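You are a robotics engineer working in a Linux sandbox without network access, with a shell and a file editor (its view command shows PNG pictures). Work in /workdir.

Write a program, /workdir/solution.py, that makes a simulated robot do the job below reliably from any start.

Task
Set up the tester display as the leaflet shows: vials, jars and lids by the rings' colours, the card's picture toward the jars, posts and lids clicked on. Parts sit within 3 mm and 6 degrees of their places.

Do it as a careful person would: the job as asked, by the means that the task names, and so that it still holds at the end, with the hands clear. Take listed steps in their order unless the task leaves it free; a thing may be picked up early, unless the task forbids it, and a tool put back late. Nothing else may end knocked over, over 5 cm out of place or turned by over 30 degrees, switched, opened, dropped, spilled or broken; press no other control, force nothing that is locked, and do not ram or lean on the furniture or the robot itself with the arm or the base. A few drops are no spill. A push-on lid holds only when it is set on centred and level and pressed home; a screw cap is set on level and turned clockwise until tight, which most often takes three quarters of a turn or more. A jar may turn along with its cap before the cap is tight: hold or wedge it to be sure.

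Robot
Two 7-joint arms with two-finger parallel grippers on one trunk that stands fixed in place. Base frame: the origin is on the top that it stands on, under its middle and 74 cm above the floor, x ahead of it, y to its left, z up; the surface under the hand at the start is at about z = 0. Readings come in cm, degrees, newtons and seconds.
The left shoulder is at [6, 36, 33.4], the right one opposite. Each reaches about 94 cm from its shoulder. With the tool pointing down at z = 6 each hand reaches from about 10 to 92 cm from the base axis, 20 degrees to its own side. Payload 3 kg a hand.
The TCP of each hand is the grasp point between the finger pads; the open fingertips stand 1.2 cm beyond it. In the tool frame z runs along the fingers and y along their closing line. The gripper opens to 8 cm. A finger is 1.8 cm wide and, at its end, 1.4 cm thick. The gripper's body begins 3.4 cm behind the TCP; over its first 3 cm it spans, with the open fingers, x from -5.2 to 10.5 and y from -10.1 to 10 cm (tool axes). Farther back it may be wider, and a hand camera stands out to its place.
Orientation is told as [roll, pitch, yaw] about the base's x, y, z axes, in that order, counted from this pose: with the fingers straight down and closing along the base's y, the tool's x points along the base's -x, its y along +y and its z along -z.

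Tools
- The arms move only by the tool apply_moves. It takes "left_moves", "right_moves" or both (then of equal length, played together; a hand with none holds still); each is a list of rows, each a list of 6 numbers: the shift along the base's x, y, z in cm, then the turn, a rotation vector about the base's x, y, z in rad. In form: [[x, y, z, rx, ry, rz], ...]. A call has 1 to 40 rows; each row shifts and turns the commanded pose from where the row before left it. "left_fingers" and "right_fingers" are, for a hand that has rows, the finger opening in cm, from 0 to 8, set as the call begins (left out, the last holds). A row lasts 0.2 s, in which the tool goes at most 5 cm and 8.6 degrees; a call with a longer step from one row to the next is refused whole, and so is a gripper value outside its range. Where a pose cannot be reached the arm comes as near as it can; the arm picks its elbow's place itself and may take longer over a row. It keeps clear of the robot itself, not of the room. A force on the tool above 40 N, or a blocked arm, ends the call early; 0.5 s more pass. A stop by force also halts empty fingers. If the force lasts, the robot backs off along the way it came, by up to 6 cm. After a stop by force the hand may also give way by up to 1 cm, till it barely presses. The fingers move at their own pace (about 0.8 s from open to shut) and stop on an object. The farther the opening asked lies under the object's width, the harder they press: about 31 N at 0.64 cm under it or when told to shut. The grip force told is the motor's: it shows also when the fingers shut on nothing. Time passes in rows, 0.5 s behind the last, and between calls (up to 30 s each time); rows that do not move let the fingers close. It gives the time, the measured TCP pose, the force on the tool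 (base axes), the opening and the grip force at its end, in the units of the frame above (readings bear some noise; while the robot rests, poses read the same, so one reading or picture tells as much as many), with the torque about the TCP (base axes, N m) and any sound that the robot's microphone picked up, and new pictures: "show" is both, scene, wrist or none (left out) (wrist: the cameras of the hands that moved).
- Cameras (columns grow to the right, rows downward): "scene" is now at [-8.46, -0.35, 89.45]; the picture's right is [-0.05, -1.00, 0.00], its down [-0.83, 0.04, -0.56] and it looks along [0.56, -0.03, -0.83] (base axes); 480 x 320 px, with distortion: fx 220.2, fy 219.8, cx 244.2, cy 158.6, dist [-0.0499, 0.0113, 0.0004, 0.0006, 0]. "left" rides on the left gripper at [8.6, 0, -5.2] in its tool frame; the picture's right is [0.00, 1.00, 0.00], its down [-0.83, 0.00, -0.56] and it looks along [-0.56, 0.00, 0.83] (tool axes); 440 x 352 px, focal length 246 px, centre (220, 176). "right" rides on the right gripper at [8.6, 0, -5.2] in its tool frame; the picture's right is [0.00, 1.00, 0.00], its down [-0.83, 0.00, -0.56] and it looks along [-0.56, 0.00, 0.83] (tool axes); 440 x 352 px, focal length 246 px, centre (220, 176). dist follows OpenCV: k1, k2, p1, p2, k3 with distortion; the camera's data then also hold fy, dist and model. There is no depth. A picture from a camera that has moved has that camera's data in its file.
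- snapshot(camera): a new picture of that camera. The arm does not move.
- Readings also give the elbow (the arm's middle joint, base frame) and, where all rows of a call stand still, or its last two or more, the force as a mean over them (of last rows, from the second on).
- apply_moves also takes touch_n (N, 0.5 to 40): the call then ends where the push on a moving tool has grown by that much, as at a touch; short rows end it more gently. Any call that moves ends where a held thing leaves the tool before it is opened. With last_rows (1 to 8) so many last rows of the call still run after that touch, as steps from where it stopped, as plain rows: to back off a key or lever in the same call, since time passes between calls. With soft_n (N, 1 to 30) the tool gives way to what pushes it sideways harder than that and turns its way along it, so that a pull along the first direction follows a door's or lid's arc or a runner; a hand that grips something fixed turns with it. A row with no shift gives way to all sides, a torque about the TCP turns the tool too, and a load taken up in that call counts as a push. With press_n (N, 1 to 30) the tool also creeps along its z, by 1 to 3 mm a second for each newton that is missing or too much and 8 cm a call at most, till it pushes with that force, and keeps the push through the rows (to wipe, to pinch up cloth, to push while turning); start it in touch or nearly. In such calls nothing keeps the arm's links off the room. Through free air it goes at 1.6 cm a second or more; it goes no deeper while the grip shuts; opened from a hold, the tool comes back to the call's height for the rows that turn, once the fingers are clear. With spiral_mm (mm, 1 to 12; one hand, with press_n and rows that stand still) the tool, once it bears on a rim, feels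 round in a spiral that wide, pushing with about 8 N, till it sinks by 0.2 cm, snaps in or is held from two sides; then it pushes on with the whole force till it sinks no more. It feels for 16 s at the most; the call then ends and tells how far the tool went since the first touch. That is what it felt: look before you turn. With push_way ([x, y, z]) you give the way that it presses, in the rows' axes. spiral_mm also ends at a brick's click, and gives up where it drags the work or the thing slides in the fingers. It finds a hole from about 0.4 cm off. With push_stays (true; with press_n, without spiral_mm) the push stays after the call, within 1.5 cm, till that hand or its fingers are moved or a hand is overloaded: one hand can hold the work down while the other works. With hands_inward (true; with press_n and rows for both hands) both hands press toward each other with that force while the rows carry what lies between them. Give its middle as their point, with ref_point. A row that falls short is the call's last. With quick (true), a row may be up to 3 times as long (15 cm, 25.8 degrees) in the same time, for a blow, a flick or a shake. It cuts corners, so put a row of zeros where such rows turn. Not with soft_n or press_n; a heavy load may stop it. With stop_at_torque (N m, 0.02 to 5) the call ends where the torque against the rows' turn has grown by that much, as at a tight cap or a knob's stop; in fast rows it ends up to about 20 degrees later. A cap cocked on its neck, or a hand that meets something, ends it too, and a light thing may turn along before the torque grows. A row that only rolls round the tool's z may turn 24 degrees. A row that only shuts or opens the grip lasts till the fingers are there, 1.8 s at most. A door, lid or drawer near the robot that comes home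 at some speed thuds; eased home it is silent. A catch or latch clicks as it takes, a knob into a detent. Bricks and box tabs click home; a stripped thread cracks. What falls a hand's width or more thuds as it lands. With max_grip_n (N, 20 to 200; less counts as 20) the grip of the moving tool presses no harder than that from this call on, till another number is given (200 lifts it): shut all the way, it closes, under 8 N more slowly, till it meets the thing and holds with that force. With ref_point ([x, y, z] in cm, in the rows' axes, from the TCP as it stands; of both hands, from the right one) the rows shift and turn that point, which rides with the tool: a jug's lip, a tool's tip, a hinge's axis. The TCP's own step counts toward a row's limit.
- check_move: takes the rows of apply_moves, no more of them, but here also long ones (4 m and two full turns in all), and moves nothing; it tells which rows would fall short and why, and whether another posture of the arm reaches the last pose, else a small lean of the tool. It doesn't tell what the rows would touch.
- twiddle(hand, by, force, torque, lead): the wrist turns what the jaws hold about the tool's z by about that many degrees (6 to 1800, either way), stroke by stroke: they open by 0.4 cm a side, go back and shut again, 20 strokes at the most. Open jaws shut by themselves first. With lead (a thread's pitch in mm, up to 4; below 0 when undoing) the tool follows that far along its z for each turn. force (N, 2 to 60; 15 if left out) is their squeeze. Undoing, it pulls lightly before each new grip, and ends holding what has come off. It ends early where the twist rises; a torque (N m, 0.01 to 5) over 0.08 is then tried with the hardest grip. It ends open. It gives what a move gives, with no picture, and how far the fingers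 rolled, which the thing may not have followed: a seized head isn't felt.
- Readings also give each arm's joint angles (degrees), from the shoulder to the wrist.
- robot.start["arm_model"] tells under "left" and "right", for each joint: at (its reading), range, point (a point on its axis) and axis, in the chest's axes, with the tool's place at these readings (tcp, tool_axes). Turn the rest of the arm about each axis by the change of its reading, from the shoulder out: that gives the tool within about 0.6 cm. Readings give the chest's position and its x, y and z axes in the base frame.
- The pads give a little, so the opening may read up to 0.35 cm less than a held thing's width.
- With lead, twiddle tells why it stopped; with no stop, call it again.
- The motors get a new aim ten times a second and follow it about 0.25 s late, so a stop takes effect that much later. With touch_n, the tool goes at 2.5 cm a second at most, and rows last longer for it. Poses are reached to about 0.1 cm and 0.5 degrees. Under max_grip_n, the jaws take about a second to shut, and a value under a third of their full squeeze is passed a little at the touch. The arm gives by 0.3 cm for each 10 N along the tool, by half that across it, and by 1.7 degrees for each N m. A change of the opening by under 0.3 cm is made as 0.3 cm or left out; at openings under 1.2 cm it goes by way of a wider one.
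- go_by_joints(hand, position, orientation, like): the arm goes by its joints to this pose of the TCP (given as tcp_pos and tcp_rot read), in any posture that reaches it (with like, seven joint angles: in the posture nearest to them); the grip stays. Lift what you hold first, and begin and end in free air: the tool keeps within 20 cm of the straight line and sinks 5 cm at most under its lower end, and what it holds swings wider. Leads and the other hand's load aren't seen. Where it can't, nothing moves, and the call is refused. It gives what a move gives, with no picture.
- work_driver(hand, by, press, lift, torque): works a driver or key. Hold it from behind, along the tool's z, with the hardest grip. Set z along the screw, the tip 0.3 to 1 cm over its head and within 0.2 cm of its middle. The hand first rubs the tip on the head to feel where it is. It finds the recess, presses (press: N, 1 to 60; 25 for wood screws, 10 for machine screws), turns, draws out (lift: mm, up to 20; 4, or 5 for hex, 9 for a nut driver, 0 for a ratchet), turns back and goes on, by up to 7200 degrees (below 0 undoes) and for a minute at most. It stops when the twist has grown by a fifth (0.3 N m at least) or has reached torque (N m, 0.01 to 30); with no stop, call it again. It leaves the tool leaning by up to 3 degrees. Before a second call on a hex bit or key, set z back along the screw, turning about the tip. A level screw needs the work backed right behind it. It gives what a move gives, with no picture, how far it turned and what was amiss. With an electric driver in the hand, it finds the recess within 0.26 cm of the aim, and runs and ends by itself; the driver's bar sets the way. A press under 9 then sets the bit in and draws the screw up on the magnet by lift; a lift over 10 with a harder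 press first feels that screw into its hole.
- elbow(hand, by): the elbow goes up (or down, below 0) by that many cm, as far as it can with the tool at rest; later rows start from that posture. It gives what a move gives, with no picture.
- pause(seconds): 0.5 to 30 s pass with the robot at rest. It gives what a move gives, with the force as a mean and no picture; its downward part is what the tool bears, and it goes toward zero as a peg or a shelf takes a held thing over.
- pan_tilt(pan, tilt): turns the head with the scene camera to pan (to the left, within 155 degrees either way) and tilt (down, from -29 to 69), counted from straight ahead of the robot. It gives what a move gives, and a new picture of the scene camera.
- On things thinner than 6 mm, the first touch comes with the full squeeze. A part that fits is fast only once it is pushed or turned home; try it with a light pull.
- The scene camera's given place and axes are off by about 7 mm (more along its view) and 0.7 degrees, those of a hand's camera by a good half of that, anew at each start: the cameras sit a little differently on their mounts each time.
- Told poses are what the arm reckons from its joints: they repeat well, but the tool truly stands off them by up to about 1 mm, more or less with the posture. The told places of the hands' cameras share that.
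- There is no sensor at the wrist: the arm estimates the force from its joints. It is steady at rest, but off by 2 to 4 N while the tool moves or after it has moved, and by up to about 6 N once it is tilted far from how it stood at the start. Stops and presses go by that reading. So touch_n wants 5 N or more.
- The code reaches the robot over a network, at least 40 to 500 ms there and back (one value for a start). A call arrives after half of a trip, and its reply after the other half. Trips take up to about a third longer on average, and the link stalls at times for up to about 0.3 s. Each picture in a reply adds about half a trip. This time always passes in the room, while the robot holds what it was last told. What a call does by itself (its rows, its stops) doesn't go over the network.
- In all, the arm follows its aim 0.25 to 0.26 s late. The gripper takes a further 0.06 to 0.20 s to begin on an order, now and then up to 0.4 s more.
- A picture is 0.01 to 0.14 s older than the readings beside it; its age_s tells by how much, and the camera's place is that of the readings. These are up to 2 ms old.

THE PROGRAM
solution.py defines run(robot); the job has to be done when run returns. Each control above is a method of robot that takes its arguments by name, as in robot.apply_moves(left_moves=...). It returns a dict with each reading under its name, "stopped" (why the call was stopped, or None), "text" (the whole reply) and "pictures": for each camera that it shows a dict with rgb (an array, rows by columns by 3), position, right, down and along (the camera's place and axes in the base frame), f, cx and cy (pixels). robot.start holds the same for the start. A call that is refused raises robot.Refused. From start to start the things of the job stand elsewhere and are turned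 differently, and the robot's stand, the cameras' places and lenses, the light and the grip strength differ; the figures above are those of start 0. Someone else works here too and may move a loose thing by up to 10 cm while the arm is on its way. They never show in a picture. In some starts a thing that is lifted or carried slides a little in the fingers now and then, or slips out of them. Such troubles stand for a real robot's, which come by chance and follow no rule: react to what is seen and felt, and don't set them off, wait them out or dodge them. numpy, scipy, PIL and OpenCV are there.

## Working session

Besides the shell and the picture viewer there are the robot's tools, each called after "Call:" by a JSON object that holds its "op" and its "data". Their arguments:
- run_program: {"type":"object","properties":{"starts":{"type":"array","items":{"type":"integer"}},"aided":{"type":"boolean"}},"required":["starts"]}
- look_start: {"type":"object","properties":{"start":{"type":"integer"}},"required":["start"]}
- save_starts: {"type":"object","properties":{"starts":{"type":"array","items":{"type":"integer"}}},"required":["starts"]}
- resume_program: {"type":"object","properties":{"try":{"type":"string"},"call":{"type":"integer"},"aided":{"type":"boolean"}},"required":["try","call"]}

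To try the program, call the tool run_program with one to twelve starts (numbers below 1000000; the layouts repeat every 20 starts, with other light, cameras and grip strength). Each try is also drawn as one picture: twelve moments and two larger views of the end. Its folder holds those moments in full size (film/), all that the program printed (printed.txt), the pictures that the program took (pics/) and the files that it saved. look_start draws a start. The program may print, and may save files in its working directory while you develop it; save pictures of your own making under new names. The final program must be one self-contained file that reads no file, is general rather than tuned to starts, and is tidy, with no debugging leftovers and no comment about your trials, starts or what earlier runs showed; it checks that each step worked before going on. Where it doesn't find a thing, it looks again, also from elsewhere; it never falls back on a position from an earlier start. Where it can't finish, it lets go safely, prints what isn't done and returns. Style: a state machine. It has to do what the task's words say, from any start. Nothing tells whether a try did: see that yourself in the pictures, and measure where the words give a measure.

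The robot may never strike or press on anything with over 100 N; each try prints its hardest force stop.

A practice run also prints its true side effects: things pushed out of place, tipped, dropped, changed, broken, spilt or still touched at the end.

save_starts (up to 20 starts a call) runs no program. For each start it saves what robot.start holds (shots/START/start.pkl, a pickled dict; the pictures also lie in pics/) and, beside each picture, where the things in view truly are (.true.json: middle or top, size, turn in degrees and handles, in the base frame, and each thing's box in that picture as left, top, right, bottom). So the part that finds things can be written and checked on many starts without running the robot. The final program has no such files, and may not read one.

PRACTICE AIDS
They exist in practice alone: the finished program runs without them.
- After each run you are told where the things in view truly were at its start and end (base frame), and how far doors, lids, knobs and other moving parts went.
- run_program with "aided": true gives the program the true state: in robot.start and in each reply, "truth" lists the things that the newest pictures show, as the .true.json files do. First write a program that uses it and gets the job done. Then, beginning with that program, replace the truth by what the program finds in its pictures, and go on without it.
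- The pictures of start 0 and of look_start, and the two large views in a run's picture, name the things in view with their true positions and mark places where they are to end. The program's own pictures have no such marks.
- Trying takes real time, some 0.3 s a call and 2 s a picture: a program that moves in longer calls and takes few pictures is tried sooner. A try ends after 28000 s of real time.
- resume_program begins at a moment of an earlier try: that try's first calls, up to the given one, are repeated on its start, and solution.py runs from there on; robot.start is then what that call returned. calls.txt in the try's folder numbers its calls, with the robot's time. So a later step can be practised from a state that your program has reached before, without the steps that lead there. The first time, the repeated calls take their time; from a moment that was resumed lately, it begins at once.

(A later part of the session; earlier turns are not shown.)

View /workdir/tmp/a.png

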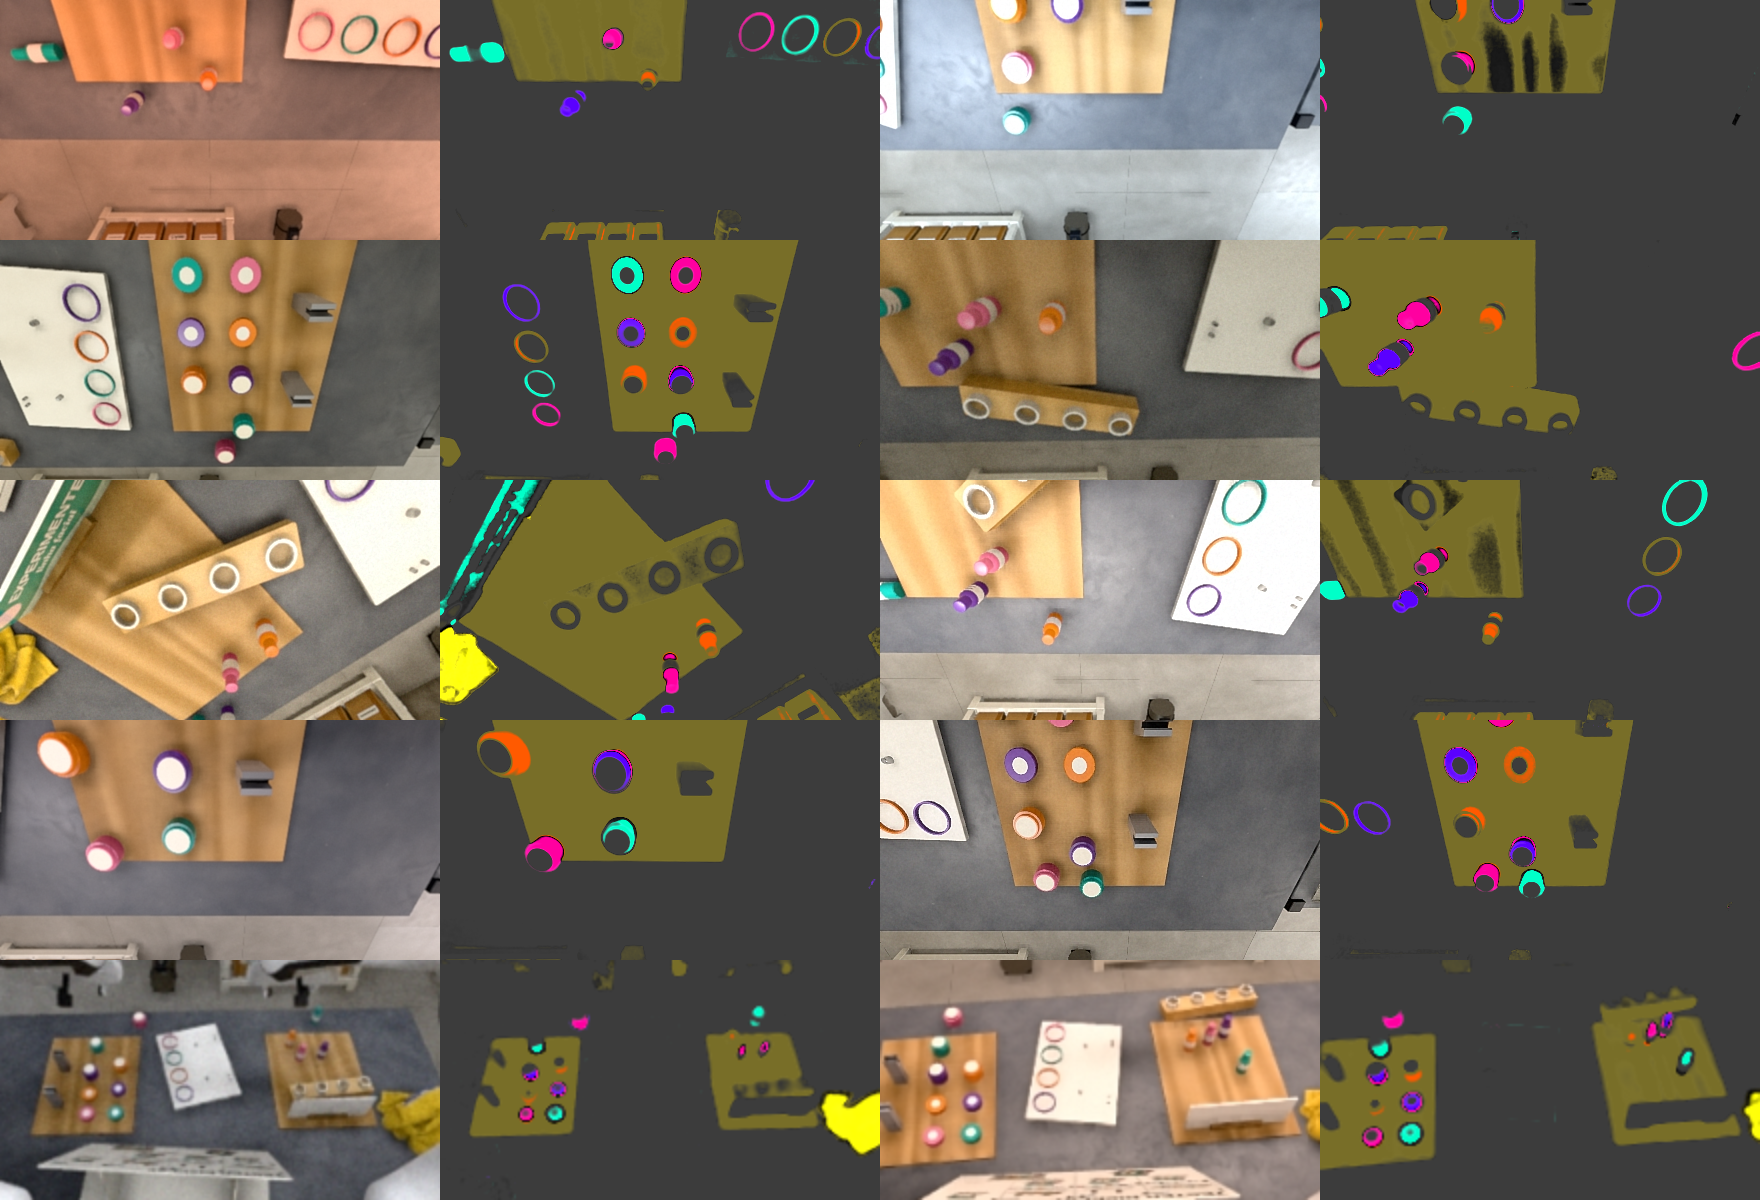

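```bash
cd /workdir; ls; ls dev runs; cat dev/p1_geom.py; cat dev/p2_parts.py
```

```text
dev
pics
runs
shots
solution.py
start0
tmp
dev:
col.py
e1.py
e2.py
e3.py
e4.py
e5.py
e6.py
lib.py
meas0.py
meas1.py
meas2.py
mont.py
p1_geom.py
p2_parts.py
p3_vision.py
t_feat.py
xlib.py

runs:
002_start1
003_start0
004_start0
005_start0
006_start0
007_start0
008_start0
009_start0
"""Sets up the tester display in the leaflet's order: posts, riser, card, vials, jars, lids.

Lengths are in cm and angles in degrees. A pose is a 4 x 4 matrix in the base frame. A part's
own frame has its origin in the middle of its underside, z up and x along its length.
"""
from dataclasses import dataclass, field

import cv2
import numpy as np
from scipy.optimize import least_squares
from scipy.spatial.transform import Rotation

# ------------------------------------------------------------------------------------ poses

UP = np.array([0.0, 0.0, 1.0])
TOOL_DOWN = np.diag([-1.0, 1.0, -1.0])


def turn(axis, degrees):
    return Rotation.from_euler(axis, degrees, degrees=True).as_matrix()


def pose_of(position=(0, 0, 0), axes=None):
    pose = np.eye(4)
    pose[:3, 3] = position
    if axes is not None:
        pose[:3, :3] = axes
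    return pose


def upright(x, y, z, yaw=0.0):
    return pose_of((x, y, z), turn("z", yaw))


def inverse(pose):
    axes = pose[:3, :3].T
    return pose_of(-axes @ pose[:3, 3], axes)


def apply(pose, points):
    return np.asarray(points, float) @ pose[:3, :3].T + pose[:3, 3]


def shifted(pose, shift):
    return pose_of(pose[:3, 3] + shift, pose[:3, :3])


def nudged(pose, twist):
    """The pose shifted by twist[:3] and turned about its origin by twist[3:] (radians)."""
    return pose_of(pose[:3, 3] + twist[:3], Rotation.from_rotvec(twist[3:]).as_matrix() @ pose[:3, :3])


def twist_between(start, end):
    spin = Rotation.from_matrix(end[:3, :3] @ start[:3, :3].T).as_rotvec()
    return np.concatenate([end[:3, 3] - start[:3, 3], spin])


def yaw_of(pose):
    return float(np.degrees(np.arctan2(pose[1, 0], pose[0, 0])))


def tilt_of(pose):
    return float(np.degrees(np.arccos(np.clip(pose[2, 2], -1, 1))))


def wrap(angle, period=360.0):
    return (angle + period / 2) % period - period / 2


def unit(vectors):
    vectors = np.asarray(vectors, float)
    return vectors / np.maximum(np.linalg.norm(vectors, axis=-1, keepdims=True), 1e-9)


def tool_axes(heading, lean=0.0):
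    """Fingers down, the camera looking toward `heading`, the hand leaning to the camera's side."""
    return turn("z", heading) @ turn("y", -lean) @ TOOL_DOWN


# ----------------------------------------------------------------------------------- solids


class Box:
    def __init__(self, paint, x, y, z):
        self.paint = paint
        self.low, self.high = np.array([x, y, z], float).T
        self.middle, self.half = (self.low + self.high) / 2, (self.high - self.low) / 2

    def hit(self, eye, rays):
        """How far along each ray the solid is met (inf if not), and on which face."""
        safe = np.where(np.abs(rays) < 1e-9, 1e-9, rays)
        first, second = (self.low - eye) / safe, (self.high - eye) / safe
        entries = np.minimum(first, second)
        near, far = entries.max(axis=1), np.maximum(first, second).min(axis=1)
        return np.where((near < far) & (near > 0), near, np.inf), entries.argmax(axis=1)

    def distance(self, points):
        beyond = np.abs(points - self.middle) - self.half
        return np.linalg.norm(np.maximum(beyond, 0), axis=-1) + np.minimum(beyond.max(axis=-1), 0)

    def edges(self, eye, spacing):
        """Points along the lines that may show in a picture, and the lines' directions."""
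        points, tangents = [], []
        for axis in range(3):
            along = spread(self.half[axis], spacing)
            for first in (-1, 1):
                for second in (-1, 1):
                    corner = self.middle + np.roll([0, first, second], axis) * self.half
                    points.append(corner + np.outer(along, np.eye(3)[axis]))
                    tangents.append(np.tile(np.eye(3)[axis], (len(along), 1)))
        return np.vstack(points), np.vstack(tangents)


class Tube:
    """An upright cylinder, hollow if it has a bore."""

    def __init__(self, paint, radius, z, bore=0.0, at=(0.0, 0.0)):
        self.paint, self.radius, self.bore = paint, radius, bore
        self.low, self.high = np.array([*np.subtract(at, radius), z[0]]), np.array([*np.add(at, radius), z[1]])
        self.middle, self.half = (self.low + self.high) / 2, (self.high - self.low) / 2

    def hit(self, eye, rays):
        eye = eye - self.middle
        square = np.maximum((rays[:, :2] ** 2).sum(axis=1), 1e-12)
        closest = -(rays[:, :2] @ eye[:2]) / square
        miss = eye[:2] @ eye[:2] - square * closest ** 2
        hits = []
        for radius, side in ((self.radius, -1), (self.bore, 1)):
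            reach = closest + side * np.sqrt(np.maximum(radius ** 2 - miss, 0) / square)
            met = (miss < radius ** 2 - 1e-9) & (np.abs(eye[2] + reach * rays[:, 2]) <= self.half[2])
            hits.append(np.where(met & (reach > 0), reach, np.inf))
        rise = np.where(np.abs(rays[:, 2]) < 1e-9, 1e-9, rays[:, 2])
        reach = (-np.sign(rise) * self.half[2] - eye[2]) / rise
        off = np.linalg.norm(eye[:2] + reach[:, None] * rays[:, :2], axis=1)
        hits.append(np.where((off <= self.radius) & (off >= self.bore) & (reach > 0), reach, np.inf))
        return np.min(hits, axis=0), np.argmin(hits, axis=0)

    def distance(self, points):
        offset = points - self.middle
        beyond = np.stack([np.linalg.norm(offset[..., :2], axis=-1) - self.radius,
                           np.abs(offset[..., 2]) - self.half[2]], axis=-1)
        return np.linalg.norm(np.maximum(beyond, 0), axis=-1) + np.minimum(beyond.max(axis=-1), 0)

    def edges(self, eye, spacing):
        points, tangents = [], []
        for radius in (self.radius, self.bore) if self.bore else (self.radius,):
            angle = np.linspace(0, 2 * np.pi, max(10, int(2 * np.pi * radius / spacing)), endpoint=False)
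            outward = np.stack([np.cos(angle), np.sin(angle), 0 * angle], axis=1)
            for side in (-1, 1):
                points.append(self.middle + radius * outward + side * self.half[2] * UP)
                tangents.append(np.cross(UP, outward))
        toward = (eye - self.middle)[:2]
        if np.hypot(*toward) > self.radius:
            along = spread(self.half[2], spacing)
            for side in (-1, 1):
                angle = np.arctan2(toward[1], toward[0]) + side * np.arccos(self.radius / np.hypot(*toward))
                flank = self.middle + self.radius * np.array([np.cos(angle), np.sin(angle), 0])
                points.append(flank + np.outer(along, UP))
                tangents.append(np.tile(UP, (len(along), 1)))
        return np.vstack(points), np.vstack(tangents)


class Slanted:
    """A solid that is set at a pose of its own within its body."""

    def __init__(self, solid, pose):
        self.solid, self.pose, self.back, self.paint = solid, pose, inverse(pose), solid.paint

    def hit(self, eye, rays):
        return self.solid.hit(apply(self.back, eye), rays @ self.pose[:3, :3])

    def distance(self, points):
        return self.solid.distance(apply(self.back, points))

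    def edges(self, eye, spacing):
        points, tangents = self.solid.edges(apply(self.back, eye), spacing)
        return apply(self.pose, points), tangents @ self.pose[:3, :3].T


def spread(half, spacing):
    count = max(1, int(round(2 * half / spacing)))
    return ((np.arange(count) + 0.5) / count * 2 - 1) * half


class Shape:
    """A rigid body made of solids. `symmetry` is the turn about z that maps it onto itself (0: any)."""

    def __init__(self, solids, symmetry=360):
        self.solids, self.symmetry = solids, symmetry
        self.skin = self.edges(np.array([50.0, 0, 0]), 0.5)[0]
        self.middle = (self.skin.min(axis=0) + self.skin.max(axis=0)) / 2
        self.half = self.skin.max(axis=0) - self.middle
        self.radius = np.linalg.norm(self.half)
        self.templates = {}

    def edges(self, eye, spacing):
        points, tangents = zip(*(solid.edges(eye, spacing) for solid in self.solids))
        return np.vstack(points), np.vstack(tangents)

    def cast(self, eye, rays):
        """Per ray: how far the body is, which solid is met (-1: none), and whether on its top."""
        reach, face = np.array([solid.hit(eye, rays) for solid in self.solids]).transpose(1, 0, 2)
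        index, each = reach.argmin(axis=0), np.arange(len(rays))
        return reach[index, each], np.where(np.isfinite(reach[index, each]), index, -1), face[index, each] == 2

    def distance(self, points):
        return min(solid.distance(points).min() for solid in self.solids)


def gap_between(shape, pose, other, other_pose, enough=4.0):
    """The clearance between two bodies, exact only where it is less than `enough`."""
    gap = enough
    for first, second, relative in ((shape, other, inverse(other_pose) @ pose),
                                    (other, shape, inverse(pose) @ other_pose)):
        if np.linalg.norm(apply(relative, first.middle) - second.middle) > first.radius + second.radius + enough:
            break
        points = apply(relative, first.skin)
        points = points[np.all(np.abs(points - second.middle) < second.half + enough, axis=1)]
        if len(points):
            gap = min(gap, second.distance(points))
    return gap


# ------------------------------------------------------------------------ the kit and the hand

COLOURS = ("pink", "teal", "orange", "purple")
BOARD_TOP = 0.6                     # the parts stand on the table or on boards this thick
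PLINTH_TOP, RISER_TOP, SLOT_FLOOR, JAR_SHOULDER = 1.4, 2.8, 6.2, 2.4
COLUMNS = (-8.7, -2.9, 2.9, 8.7)    # rings and collars, along the plinth
RING_ROW, RISER_ROW, POST_ROW, POST_SPAN = -5.5, 1.4, 7.1, 7.0


def both_ways(half):
    return -half, half


def plinth_shape(ring_colours):
    solids = [Box("white", both_ways(12.18), both_ways(8.78), (0, PLINTH_TOP))]
    for x, colour in zip(COLUMNS, ring_colours):
        solids.append(Tube(colour, 2.25, (PLINTH_TOP, 2.17), bore=2.02, at=(x, RING_ROW)))
    for side in (-1, 1):
        solids.append(Tube("steel", 0.37, (PLINTH_TOP, 2.55), at=(side * 5.8, RISER_ROW)))
        for offset in (-0.6, 0.6):
            solids.append(Tube("steel", 0.22, (PLINTH_TOP, 2.33), at=(side * POST_SPAN + offset, POST_ROW)))
    return Shape(solids)


def post_shape():
    prongs = [Box("grey", both_ways(1.3), y, (SLOT_FLOOR, 8.0)) for y in ((-0.9, -0.33), (0.33, 0.9))]
    return Shape([Box("grey", both_ways(1.3), both_ways(0.9), (0, SLOT_FLOOR)), *prongs], 180)


def riser_shape():
    collars = [Tube("white", 1.47, (RISER_TOP, 4.0), bore=1.2, at=(x, 0)) for x in COLUMNS]
    return Shape([Box("wood", both_ways(10.8), both_ways(2.2), (0, RISER_TOP)), *collars], 180)


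def card_shape():
    """The picture is on the side of -y."""
    return Shape([Box("white", both_ways(10.0), both_ways(0.18), (0, 8.4)),
                  Box("teal", both_ways(9.98), (-0.19, -0.17), (0.02, 8.38))])


def vial_shape(colour):
    return Shape([Tube(colour, 1.1, (0, 1.72)), Tube("white", 1.11, (1.72, 3.57)),
                  Tube(colour, 1.1, (3.57, 4.25)), Tube(colour, 0.72, (4.25, 6.28))], 0)


def jar_shape(colour):
    return Shape([Tube(colour, 1.87, (0, JAR_SHOULDER)), Tube(colour, 1.55, (JAR_SHOULDER, 3.1)),
                  Tube("white", 1.37, (3.1, 3.13))], 0)


def lid_shape(colour):
    return Shape([Tube(colour, 1.88, (0, 1.28)), Tube("white", 0.9, (1.28, 1.3))], 0)


def leaflet_shape():
    """The leaflet on its stand, facing -y."""
    sheet = Slanted(Box("white", both_ways(21.0), (0, 0.3), (0, 31.0)), pose_of(axes=turn("x", -20)))
    return Shape([sheet, Box("white", both_ways(19.0), (0, 20.0), (0, 0.3))])


def fingers_shape(opening):
    solids = []
    for side in (-1, 1):
        for half, inner, outer, z in ((0.9, 0.0, 1.4, (-0.8, 1.2)), (0.95, 0.3, 2.0, (-1.7, -0.8)),
                                      (1.05, 0.9, 2.7, (-3.7, -1.7))):
            y = sorted((side * (opening / 2 + inner), side * (opening / 2 + outer)))
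            solids.append(Box("grey", both_ways(half), y, z))
    return Shape(solids)


HAND_BODY = Shape([
    Box("white", both_ways(2.1), both_ways(10.3), (-7.0, -3.6)),
    Box("white", both_ways(3.1), both_ways(10.3), (-10.5, -7.0)),
    Box("grey", (-5.25, -2.0), both_ways(1.7), (-8.0, -4.2)),
    Box("grey", (7.5, 11.2), both_ways(1.6), (-8.0, -4.2)),
    Box("grey", (2.0, 7.5), both_ways(0.7), (-10.0, -6.4)),
    Tube("white", 9.0, (-15.0, -10.5)),
    Tube("white", 5.5, (-30.0, -15.0))])
CAMERA_IN_TOOL = pose_of((8.6, 0, -5.2), np.array([[0, 1, 0], [-0.828, 0, -0.5608], [-0.5608, 0, 0.828]]).T)
```

```bash
cd /workdir; cat dev/p3_vision.py; cat dev/lib.py; cat dev/xlib.py; cat dev/mont.py
```

```text
# ----------------------------------------------------------------------------------- vision

CHANNELS = (*COLOURS, "coloured", "wood", "neutral", "light")


def look_of(paint, on_top):
    """What a painted face is expected to show in a view's channels."""
    top, side = {"white": (1.0, 0.3), "grey": (0.3, -0.5), "steel": (0.3, 0.3),
                 "wood": (0.5, -0.1), None: (0.0, 0.0)}.get(paint, (0.2, -0.2))
    shares = {None: {"wood": 0.4, "neutral": 0.6}}.get(paint, {paint if paint in CHANNELS else "neutral": 1.0})
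    return [shares.get(channel, 0.0) for channel in CHANNELS[:-1]] + [top if on_top else side]


def ramp(value, start, end):
    return np.clip((value - start) / (end - start), 0, 1)


def white_balance(rgb):
    """Channel gains that turn the prevailing colour of a picture, that of the table, into grey."""
    pixels = rgb[rgb.shape[0] // 12:rgb.shape[0] * 2 // 3].reshape(-1, 3).astype(float)
    pixels = pixels[(pixels.max(axis=1) < 235) & (pixels.min(axis=1) > 25)]
    tints = np.log(pixels) - np.log(pixels).mean(axis=1, keepdims=True)
    tint = np.median(tints, axis=0)
    for reach in (0.2, 0.12, 0.08):
        off = np.linalg.norm(tints - tint, axis=1)
        tint = np.median(tints[off <= max(reach, np.percentile(off, 10))], axis=0)
    return np.exp(tint.max() - tint)


class View:
    """A picture, the camera's pose, and for each pixel how much it looks like each paint."""

    def __init__(self, picture, gains, mount=None):
        rgb, self.focal = np.asarray(picture["rgb"], np.uint8), picture["f"]
        self.centre = np.array([picture["cx"], picture["cy"]]) - 0.5
        if picture.get("dist") is not None:
            ideal = np.array([[self.focal, 0, self.centre[0]], [0, self.focal, self.centre[1]], [0, 0, 1]])
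            lens = ideal.copy()
            lens[1, 1] = picture.get("fy", self.focal)
            rgb = cv2.undistort(rgb, lens, np.asarray(picture["dist"], float), None, ideal)
        axes = Rotation.from_matrix(np.array([picture[key] for key in ("right", "down", "along")]).T)
        self.told = pose_of(picture["position"], axes.as_matrix())
        self.pose = self.told if mount is None else self.told @ mount
        self.size = np.array(rgb.shape[1::-1])
        self.linear = (rgb.astype(np.float32) / 255) ** 2
        self.channels, self.yellow = self.classify(cv2.GaussianBlur(rgb.astype(np.float32) / 255, (0, 0), 0.6), gains)
        self.blockers = []

    @staticmethod
    def classify(rgb, gains):
        rgb = rgb * gains.astype(np.float32)
        rgb = np.minimum(rgb, max(1.0, float(gains.max()) * 0.9))
        hue = cv2.cvtColor(rgb, cv2.COLOR_RGB2HSV)[..., 0]
        strength = np.ptp(rgb, axis=2) / (rgb.max(axis=2) + 0.04)

        def tint(middle, width, faint):
            return ramp(np.abs(wrap(hue - middle)), 1.7 * width, width) * ramp(strength, faint, faint + 0.2)

        warm = tint(28, 13, 0.2)
        deep = ramp((rgb[..., 0] - rgb[..., 1]) / (rgb[..., 0] + 0.04), 0.31, 0.42)
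        colours = [tint(338, 16, 0.12), tint(168, 25, 0.12), warm * deep, tint(272, 22, 0.1)]
        light = np.log(rgb.mean(axis=2) + 0.05)
        channels = [*colours, np.max(colours, axis=0), warm * (1 - deep), ramp(strength, 0.42, 0.17), light]
        return np.stack(channels, axis=-1).astype(np.float32), tint(50, 5, 0.55)

    @property
    def eye(self):
        return self.pose[:3, 3]

    def project(self, points):
        local = (points - self.eye) @ self.pose[:3, :3]
        return local[..., :2] / np.maximum(local[..., 2:], 1e-3) * self.focal + self.centre

    def on_level(self, pixels, z):
        """Where the rays through these pixels meet the height z."""
        rays = np.column_stack([(pixels - self.centre) / self.focal, np.ones(len(pixels))]) @ self.pose[:3, :3].T
        return self.eye + rays * ((z - self.eye[2]) / np.minimum(rays[:, 2], -1e-3))[:, None]

    def inside(self, pixels, margin=3):
        return np.all((pixels > margin) & (pixels < self.size - 1 - margin), axis=-1)

    def channels_at(self, pixels):
        column, row = np.clip(np.rint(pixels).astype(int), 0, self.size - 1).T
        return self.channels[row.T, column.T]

    def hidden(self, points, blockers):
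        hidden = np.zeros(len(points), bool)
        rays, reach = unit(points - self.eye), np.linalg.norm(points - self.eye, axis=1)
        for shape, pose in [*self.blockers, *blockers]:
            toward = apply(pose, shape.middle) - self.eye
            near = toward @ toward - (rays @ toward) ** 2 < shape.radius ** 2
            if near.any():
                met = shape.cast(apply(inverse(pose), self.eye), rays[near] @ pose[:3, :3])[0]
                hidden[near] |= met < reach[near] - 0.25
        return hidden


@dataclass
class Outline:
    """Points on the lines that a shape shows to an eye, in the shape's frame."""
    points: np.ndarray
    across: np.ndarray      # unit vectors across the lines, square to the line of sight
    step: np.ndarray        # the change in the channels that is expected along `across`
    paints: np.ndarray      # the channel of the paint on either side, -1 beside the shape

    def only(self, keep):
        return Outline(self.points[keep], self.across[keep], self.step[keep], self.paints[keep])


def outline_of(shape, eye, spacing, blur):
    points, tangents = shape.edges(eye, spacing)
    reach = np.linalg.norm(points - eye, axis=1)
    across = unit(np.cross(points - eye, tangents))
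    looks = np.array([[look_of(paint, on_top) for on_top in (False, True)]
                      for paint in [solid.paint for solid in shape.solids] + [None]])

    def beside(offset):
        met, index, on_top = shape.cast(eye, unit(points + offset * across - eye))
        return met - reach, looks[index, on_top.astype(int)], index

    (first_off, first, _), (second_off, second, _) = beside(0.015), beside(-0.015)
    shows = (np.minimum(np.abs(first_off), np.abs(second_off)) < 0.3) & (np.maximum(first_off, second_off) > -0.1)
    points, across, reach, sharp = points[shows], across[shows], reach[shows], (first - second)[shows]
    (_, first, first_index), (_, second, second_index) = beside(blur), beside(-blur)
    step = first - second
    strength = (step ** 2).sum(axis=1)
    paints = np.column_stack([np.where(index < 0, -1, look[:, :-1].argmax(axis=1))
                              for look, index in ((first, first_index), (second, second_index))])
    return Outline(points, across, step, paints).only((strength > 0.1) & ((sharp * step).sum(axis=1) > 0.55 * strength))


def evidence(step, measured):
    """How well measured changes across lines agree with the expected ones, 1 at best."""
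    return np.clip((step * measured).sum(axis=-1) / np.linalg.norm(step, axis=-1) / 0.6, -0.5, 1)


@dataclass
class Match:
    pose: np.ndarray
    quality: float = 0.0        # the share of the outline in view that the picture bears out
    in_view: float = 0.0        # the share of the outline that is in the picture and not hidden
    information: np.ndarray = None


def find_edges(view, outline, pose, reach):
    """Looks across the outline for edges: their offsets in pixels, their weights, the normals."""
    points = apply(pose, outline.points)
    pixels = view.project(points)
    normals = unit(view.project(points + 0.01 * outline.across @ pose[:3, :3].T) - pixels)
    offsets = np.arange(-reach - 1.5, reach + 1.6, 0.5)
    line = pixels[:, None] + normals[:, None] * offsets[:, None]
    along = normals[:, None, ::-1] * [0.8, -0.8]
    profile = sum(cv2.remap(view.linear, (line + k * along).astype(np.float32), None, cv2.INTER_CUBIC,
                            borderMode=cv2.BORDER_REPLICATE) for k in (-1, 0, 1)) / 3
    slope = np.linalg.norm(profile[:, 2:] - profile[:, :-2], axis=2)
    before, middle, after = slope[:, 1:-3], slope[:, 2:-2], slope[:, 3:-1]
    level = np.linalg.norm(profile[:, 6:] + profile[:, :-6], axis=2) / 2 + 0.02
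    channels = view.channels_at(line)
    agrees = evidence(outline.step[:, None], channels[:, 6:] - channels[:, :-6])
    weight = (middle >= before) & (middle > after)
    weight = weight * ramp(middle / level, 0.03, 0.2) * ramp(agrees, 0.0, 0.4)
    best = (weight * np.exp(-(offsets[3:-3] / (reach + 0.5)) ** 2)).argmax(axis=1)
    at = np.arange(len(best)), best
    bend = np.minimum(before[at] - 2 * middle[at] + after[at], -1e-9)
    return offsets[3:-3][best] + np.clip(0.25 * (before[at] - after[at]) / bend, -0.3, 0.3), weight[at], normals


def fit(view, shape, pose, spread_of_pose, blockers=(), anchor=None, axes=None, reaches=(5, 3, 2, 1.5, 1.5)):
    """Moves a shape until its outline lies on the picture's edges.

    The pose is held near `anchor` within `spread_of_pose`: three shifts and three turns along `axes`.
    """
    anchor = pose if anchor is None else anchor
    frame = np.kron(np.eye(2), np.eye(3) if axes is None else axes)
    spreads = np.concatenate([spread_of_pose[:3], np.radians(spread_of_pose[3:])])
    stiffness = frame @ np.diag(spreads ** -2.0) @ frame.T
    for reach in reaches:
        pixel = max(np.linalg.norm(apply(pose, shape.middle) - view.eye), 8.0) / view.focal
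        whole = outline_of(shape, apply(inverse(pose), view.eye), 3 * pixel, 1.3 * pixel)
        points, across = apply(pose, whole.points), 2.5 * pixel * whole.across @ pose[:3, :3].T
        outline = whole.only(view.inside(view.project(points)) & ~view.hidden(points + across, blockers)
                             & ~view.hidden(points - across, blockers))
        if len(outline.points) < 12:
            return Match(pose)
        offsets, weights, normals = find_edges(view, outline, pose, reach)
        points = apply(pose, outline.points)
        pixels = view.project(points)
        shifts = np.column_stack([((view.project(points + 1e-4 * axis) - pixels) * normals).sum(axis=1) / 1e-4
                                  for axis in np.eye(3)])
        jacobian = np.hstack([shifts, np.cross(points - pose[:3, 3], shifts)])
        trust = weights * np.minimum(np.linalg.norm(outline.step, axis=1), 1) ** 2
        trust = trust / 0.3 ** 2 / max(1.0, np.sqrt(trust.sum() / 10))
        twist, pull = np.zeros(6), stiffness @ twist_between(pose, anchor)
        for slack in np.geomspace(reach, max(0.5, reach / 4), 5):
            robust = trust / (1 + ((offsets - jacobian @ twist) / slack) ** 2) ** 2
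            information = jacobian.T @ (jacobian * robust[:, None])
            twist = np.linalg.solve(information + stiffness, jacobian.T @ (robust * offsets) + pull)
        pose = nudged(pose, twist)
    matters = np.minimum(np.linalg.norm(outline.step, axis=1), 1) ** 2
    on_edge = np.average(np.minimum(2 * weights, 1) * ramp(np.abs(offsets - jacobian @ twist), 1.3, 0.6), weights=matters)
    sides = view.channels_at(pixels[:, None] + normals[:, None] * np.array([1.5, -1.5])[:, None])
    shown = np.take_along_axis(sides, outline.paints[..., None], axis=2)[..., 0]
    painted = min(np.mean(shown[outline.paints == paint]) + 2.0 / np.sum(outline.paints == paint)
                  for paint in np.unique(outline.paints[outline.paints >= 0]))
    return Match(pose, on_edge * ramp(painted, 0.0, 0.4), len(outline.points) / len(whole.points), information)


def template_of(shape, eye, pixel):
    """A thinned outline for searching, kept for eyes that look from about the same direction."""
    toward = eye - shape.middle
    key = (round(np.degrees(np.arctan2(toward[1], toward[0])) / 15),
           round(np.degrees(np.arccos(unit(toward)[2])) / 8), round(np.log(pixel) * 3))
    if key not in shape.templates:
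        outline = outline_of(shape, eye, max(3 * pixel, shape.radius / 25), 1.5 * pixel)
        matters = np.minimum(np.linalg.norm(outline.step, axis=1), 1) ** 2
        draw = np.random.default_rng(0).random(len(matters)) ** (1 / matters)
        shape.templates[key] = outline.only(np.argsort(-draw)[:96])
    return shape.templates[key]


def search(view, shape, rests, spots, count=4):
    """The likeliest poses of a shape whose middle is over one of `spots`, in one of the poses `rests`."""
    if not len(spots):
        return []
    distance = np.median(np.linalg.norm(spots - view.eye, axis=1))
    pixel = distance / view.focal
    tiles = np.unique(np.floor(spots[:, :2] / (0.3 * distance)), axis=0, return_inverse=True)[1].ravel()
    found = []
    for tile in range(tiles.max() + 1):
        for rest in rests:
            origins = spots[tiles == tile] * [1, 1, 0] - apply(rest, shape.middle) * [1, 1, 0]
            central = shifted(rest, origins.mean(axis=0))
            template = template_of(shape, apply(inverse(central), view.eye), pixel)
            points = apply(rest, template.points)
            middle = apply(central, template.points)
            normals = 2 * unit(view.project(middle + 0.01 * template.across @ rest[:3, :3].T) - view.project(middle))
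            total = np.zeros(len(origins))
            for first, last, keep in ((0, 10, 60), (10, 32, 8), (32, 96, 2)):
                pixels = view.project(origins[:, None] + points[first:last])
                change = view.channels_at(pixels + normals[first:last]) - view.channels_at(pixels - normals[first:last])
                total = total + np.where(view.inside(pixels), evidence(template.step[first:last], change), 0.15).sum(axis=1)
                best = np.argsort(-total)[:max(keep, len(total) // 10 if last == 10 else 0)]
                origins, total = origins[best], total[best]
            found += [(score / max(len(points), 1), shifted(rest, origin)) for score, origin in zip(total, origins)]
    poses = []
    for _, pose in sorted(found, key=lambda entry: -entry[0]):
        if all(np.linalg.norm(apply(pose, shape.middle) - apply(other, shape.middle)) > 8 * pixel
               or pose[:3, 2] @ other[:3, 2] < 0.8 or (shape.symmetry == 360 and pose[:3, 0] @ other[:3, 0] < 0)
               for other in poses):
            poses.append(pose)
            if len(poses) == count:
                break
    return poses


def spots_around(view, middle, radius, height):
    """A grid of points at a height round `middle`, about three pixels apart, that the view shows."""
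    step = 3 * np.linalg.norm(view.eye - [middle[0], middle[1], height]) / view.focal
    line = np.arange(-radius, radius + step / 2, step)
    spots = np.stack([*np.meshgrid(line + middle[0], line + middle[1]), np.full((len(line),) * 2, height)], axis=-1)
    spots = spots[np.hypot(*np.meshgrid(line, line)) <= radius + step]
    return spots[view.inside(view.project(spots))]


def near_paint(view, spots, channel, reach):
    """Those of the spots that show a paint within `reach` cm."""
    if not len(spots):
        return spots
    size = 2 * int(reach * view.focal / np.median(np.linalg.norm(spots - view.eye, axis=1))) + 1
    mask = cv2.dilate((view.channels[..., CHANNELS.index(channel)] > 0.5).astype(np.uint8), np.ones((size, size)))
    column, row = np.rint(view.project(spots)).astype(int).T
    return spots[mask[row, column] > 0]


def yaw_rests(shape, step, z, lying=False, around=0.0, within=180.0):
    """Resting poses at the origin, `step` degrees apart."""
    if lying:
        base, period = pose_of((0, 0, z + shape.half[1]), turn("z", 90) @ turn("x", 90)), 360
    else:
        base, period = upright(0, 0, z), shape.symmetry or step
    yaws = [yaw for yaw in np.arange(0, period, step) if abs(wrap(yaw, period)) <= within]
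    return [upright(0, 0, 0, around + yaw) @ base for yaw in yaws]
import warnings, glob, json, pickle, time, os
import numpy as np, cv2
_src=''.join(open(f).read() for f in sorted(glob.glob('/workdir/dev/p[0-9]_*.py')))
open('/workdir/tmp/sol.py','w').write(_src)
import sys; sys.path.insert(0,'/workdir/tmp'); sys.path.insert(0,'/workdir/dev')
from sol import *
from mont import mont
np.set_printoptions(precision=2,suppress=True,linewidth=200)
def load(png):
    p=json.load(open(png[:-4]+'.json')); p['rgb']=cv2.imread(png)[:,:,::-1].copy(); return p
def draw(view,items,sc=2,crop=None,text=None):
    im=cv2.resize((np.sqrt(view.linear)*255).astype(np.uint8)[:,:,::-1],None,fx=sc,fy=sc,interpolation=cv2.INTER_CUBIC); U=[]
    for s,pose in items:
        px=np.linalg.norm(apply(pose,s.middle)-view.eye)/view.focal
        o=outline_of(s,apply(inverse(pose),view.eye),max(1.5,7/sc)*px,0.02)
        uv=(view.project(apply(pose,o.points))+.5)*sc-.5; U.append(uv)
        for u in np.clip(uv,-9999,9999): cv2.circle(im,tuple(int(round(a)) for a in u),1 if sc>1.5 else 0,(0,255,0),-1)
    if crop:
        U=np.vstack(U); m=(U.min(0)+U.max(0))/2
        im=cv2.getRectSubPix(im,crop,(float(np.clip(m[0],0,im.shape[1]-1)),float(np.clip(m[1],0,im.shape[0]-1))))
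    if text: cv2.putText(im,text,(4,16),0,0.5,(0,0,255),1)
    return im
def truth(s):
    return json.load(open(f'/workdir/shots/{s%20}/pics/000_scene.true.json'))['things']
import numpy as np, cv2, os, pickle, time
from scipy.spatial.transform import Rotation as Rot
R0 = np.diag([-1.0, 1.0, -1.0])
def rpy2R(r): return Rot.from_euler('xyz', r, degrees=True).as_matrix() @ R0
def R2rpy(R): return Rot.from_matrix(R @ R0.T).as_euler('xyz', degrees=True)
def Rz(a): return Rot.from_euler('z', a, degrees=True).as_matrix()
def Ry(a): return Rot.from_euler('y', a, degrees=True).as_matrix()
def Rx(a): return Rot.from_euler('x', a, degrees=True).as_matrix()
def TR(yaw, pitch=0, roll=0): return Rz(yaw) @ Ry(pitch) @ Rx(roll) @ R0
class X:
    def __init__(s, robot):
        s.r = robot; s.last = robot.start; s.n = 0
    def pose(s, h):
        return np.array(s.last[h+'_tcp_pos'], float), rpy2R(s.last[h+'_tcp_rot'])
    def go(s, h, p, R=None, step=4.0, ang=8.0, pad=0, **kw):
        p0, Ra = s.pose(h)
        if R is None: R = Ra
        d = np.array(p, float) - p0
        rv = Rot.from_matrix(R @ Ra.T).as_rotvec()
        n = int(max(1, np.ceil(np.linalg.norm(d)/step), np.ceil(np.degrees(np.linalg.norm(rv))/ang)))
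        rows = [list(d/n)+list(rv/n)]*n + [[0]*6]*pad
        f = kw.pop('fingers', None)
        if f is not None: kw[h+'_fingers'] = f
        while rows:
            s.last = s.r.apply_moves(**{h+'_moves': rows[:40]}, **kw)
            rows = rows[40:]
            if s.last['stopped']: break
        s.rep(h)
        return s.last
    def rep(s, h, tag=''):
        l = s.last
        print(tag, 't', l['t'], h, l[h+'_tcp_pos'], l[h+'_tcp_rot'], 'F', l[h+'_wrist_force'], 'T', l[h+'_wrist_torque'], 'gap', l[h+'_finger_gap'], l[h+'_finger_force'], 'J', l[h+'_joint angles'], 'STOP', l['stopped'], {k:v for k,v in l.items() if 'sound' in k or 'heard' in k})
    def fingers(s, h, g, n=1, **kw):
        s.last = s.r.apply_moves(**{h+'_moves': [[0]*6]*n, h+'_fingers': g}, **kw); s.rep(h, 'fing')
        return s.last
    def snap(s, cam):
        r = s.r.snapshot(camera=cam)
        return r
CAM = np.array([8.6, 0, -5.2]); ALONG = np.array([-0.5608, 0, 0.828])
def TL(yaw, lean=0): return TR(yaw, -lean)
LOG = []
def shot(x, h, tag):
    r = x.snap(h)
    LOG.append(dict(tag=tag, cam=h, pic=r['pictures'][h], left=x.pose('left'), right=x.pose('right'), gap=x.last.get(h+'_finger_gap')))
    pickle.dump(LOG, open('log.pkl', 'wb'))
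def aim(x, h, target, dist, R, tag='', **kw):
    p = np.array(target, float) - R @ ALONG * dist - R @ CAM
    x.go(h, p, R, pad=2, **kw)
    shot(x, h, tag)
import sys, cv2, numpy as np, glob
def mont(fs, out, cols=3, scale=1.0, rot=False, label=True):
    ims=[]
    for f in fs:
        im=cv2.imread(f) if isinstance(f,str) else f
        if rot: im=im[::-1,::-1].copy()
        if im.shape[:2]!=(352,440) and isinstance(f,str): im=cv2.resize(im,(440,352))
        if scale!=1: im=cv2.resize(im,None,fx=scale,fy=scale,interpolation=cv2.INTER_CUBIC)
        if label and isinstance(f,str): cv2.putText(im,f.split('/')[-1][:-4],(4,16),0,0.5,(0,0,255),1)
        ims.append(im)
    while len(ims)%cols: ims.append(np.zeros_like(ims[0]))
    cv2.imwrite(out,np.vstack([np.hstack(ims[i:i+cols]) for i in range(0,len(ims),cols)]))
if __name__=='__main__':
    run=sys.argv[1]; a,b=int(sys.argv[2]),int(sys.argv[3])
    cols=int(sys.argv[4]) if len(sys.argv)>4 else 3
    sc=float(sys.argv[5]) if len(sys.argv)>5 else 1
    fs=sorted(glob.glob(glob.glob(f'/workdir/runs/{run}*')[0]+'/pics/*.png'))
    fs=[f for f in fs if not f.split('/')[-1].startswith('000')][a:b]
    mont(fs,sys.argv[6] if len(sys.argv)>6 else '/workdir/tmp/a.png',cols,sc,rot=len(sys.argv)>7)
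```

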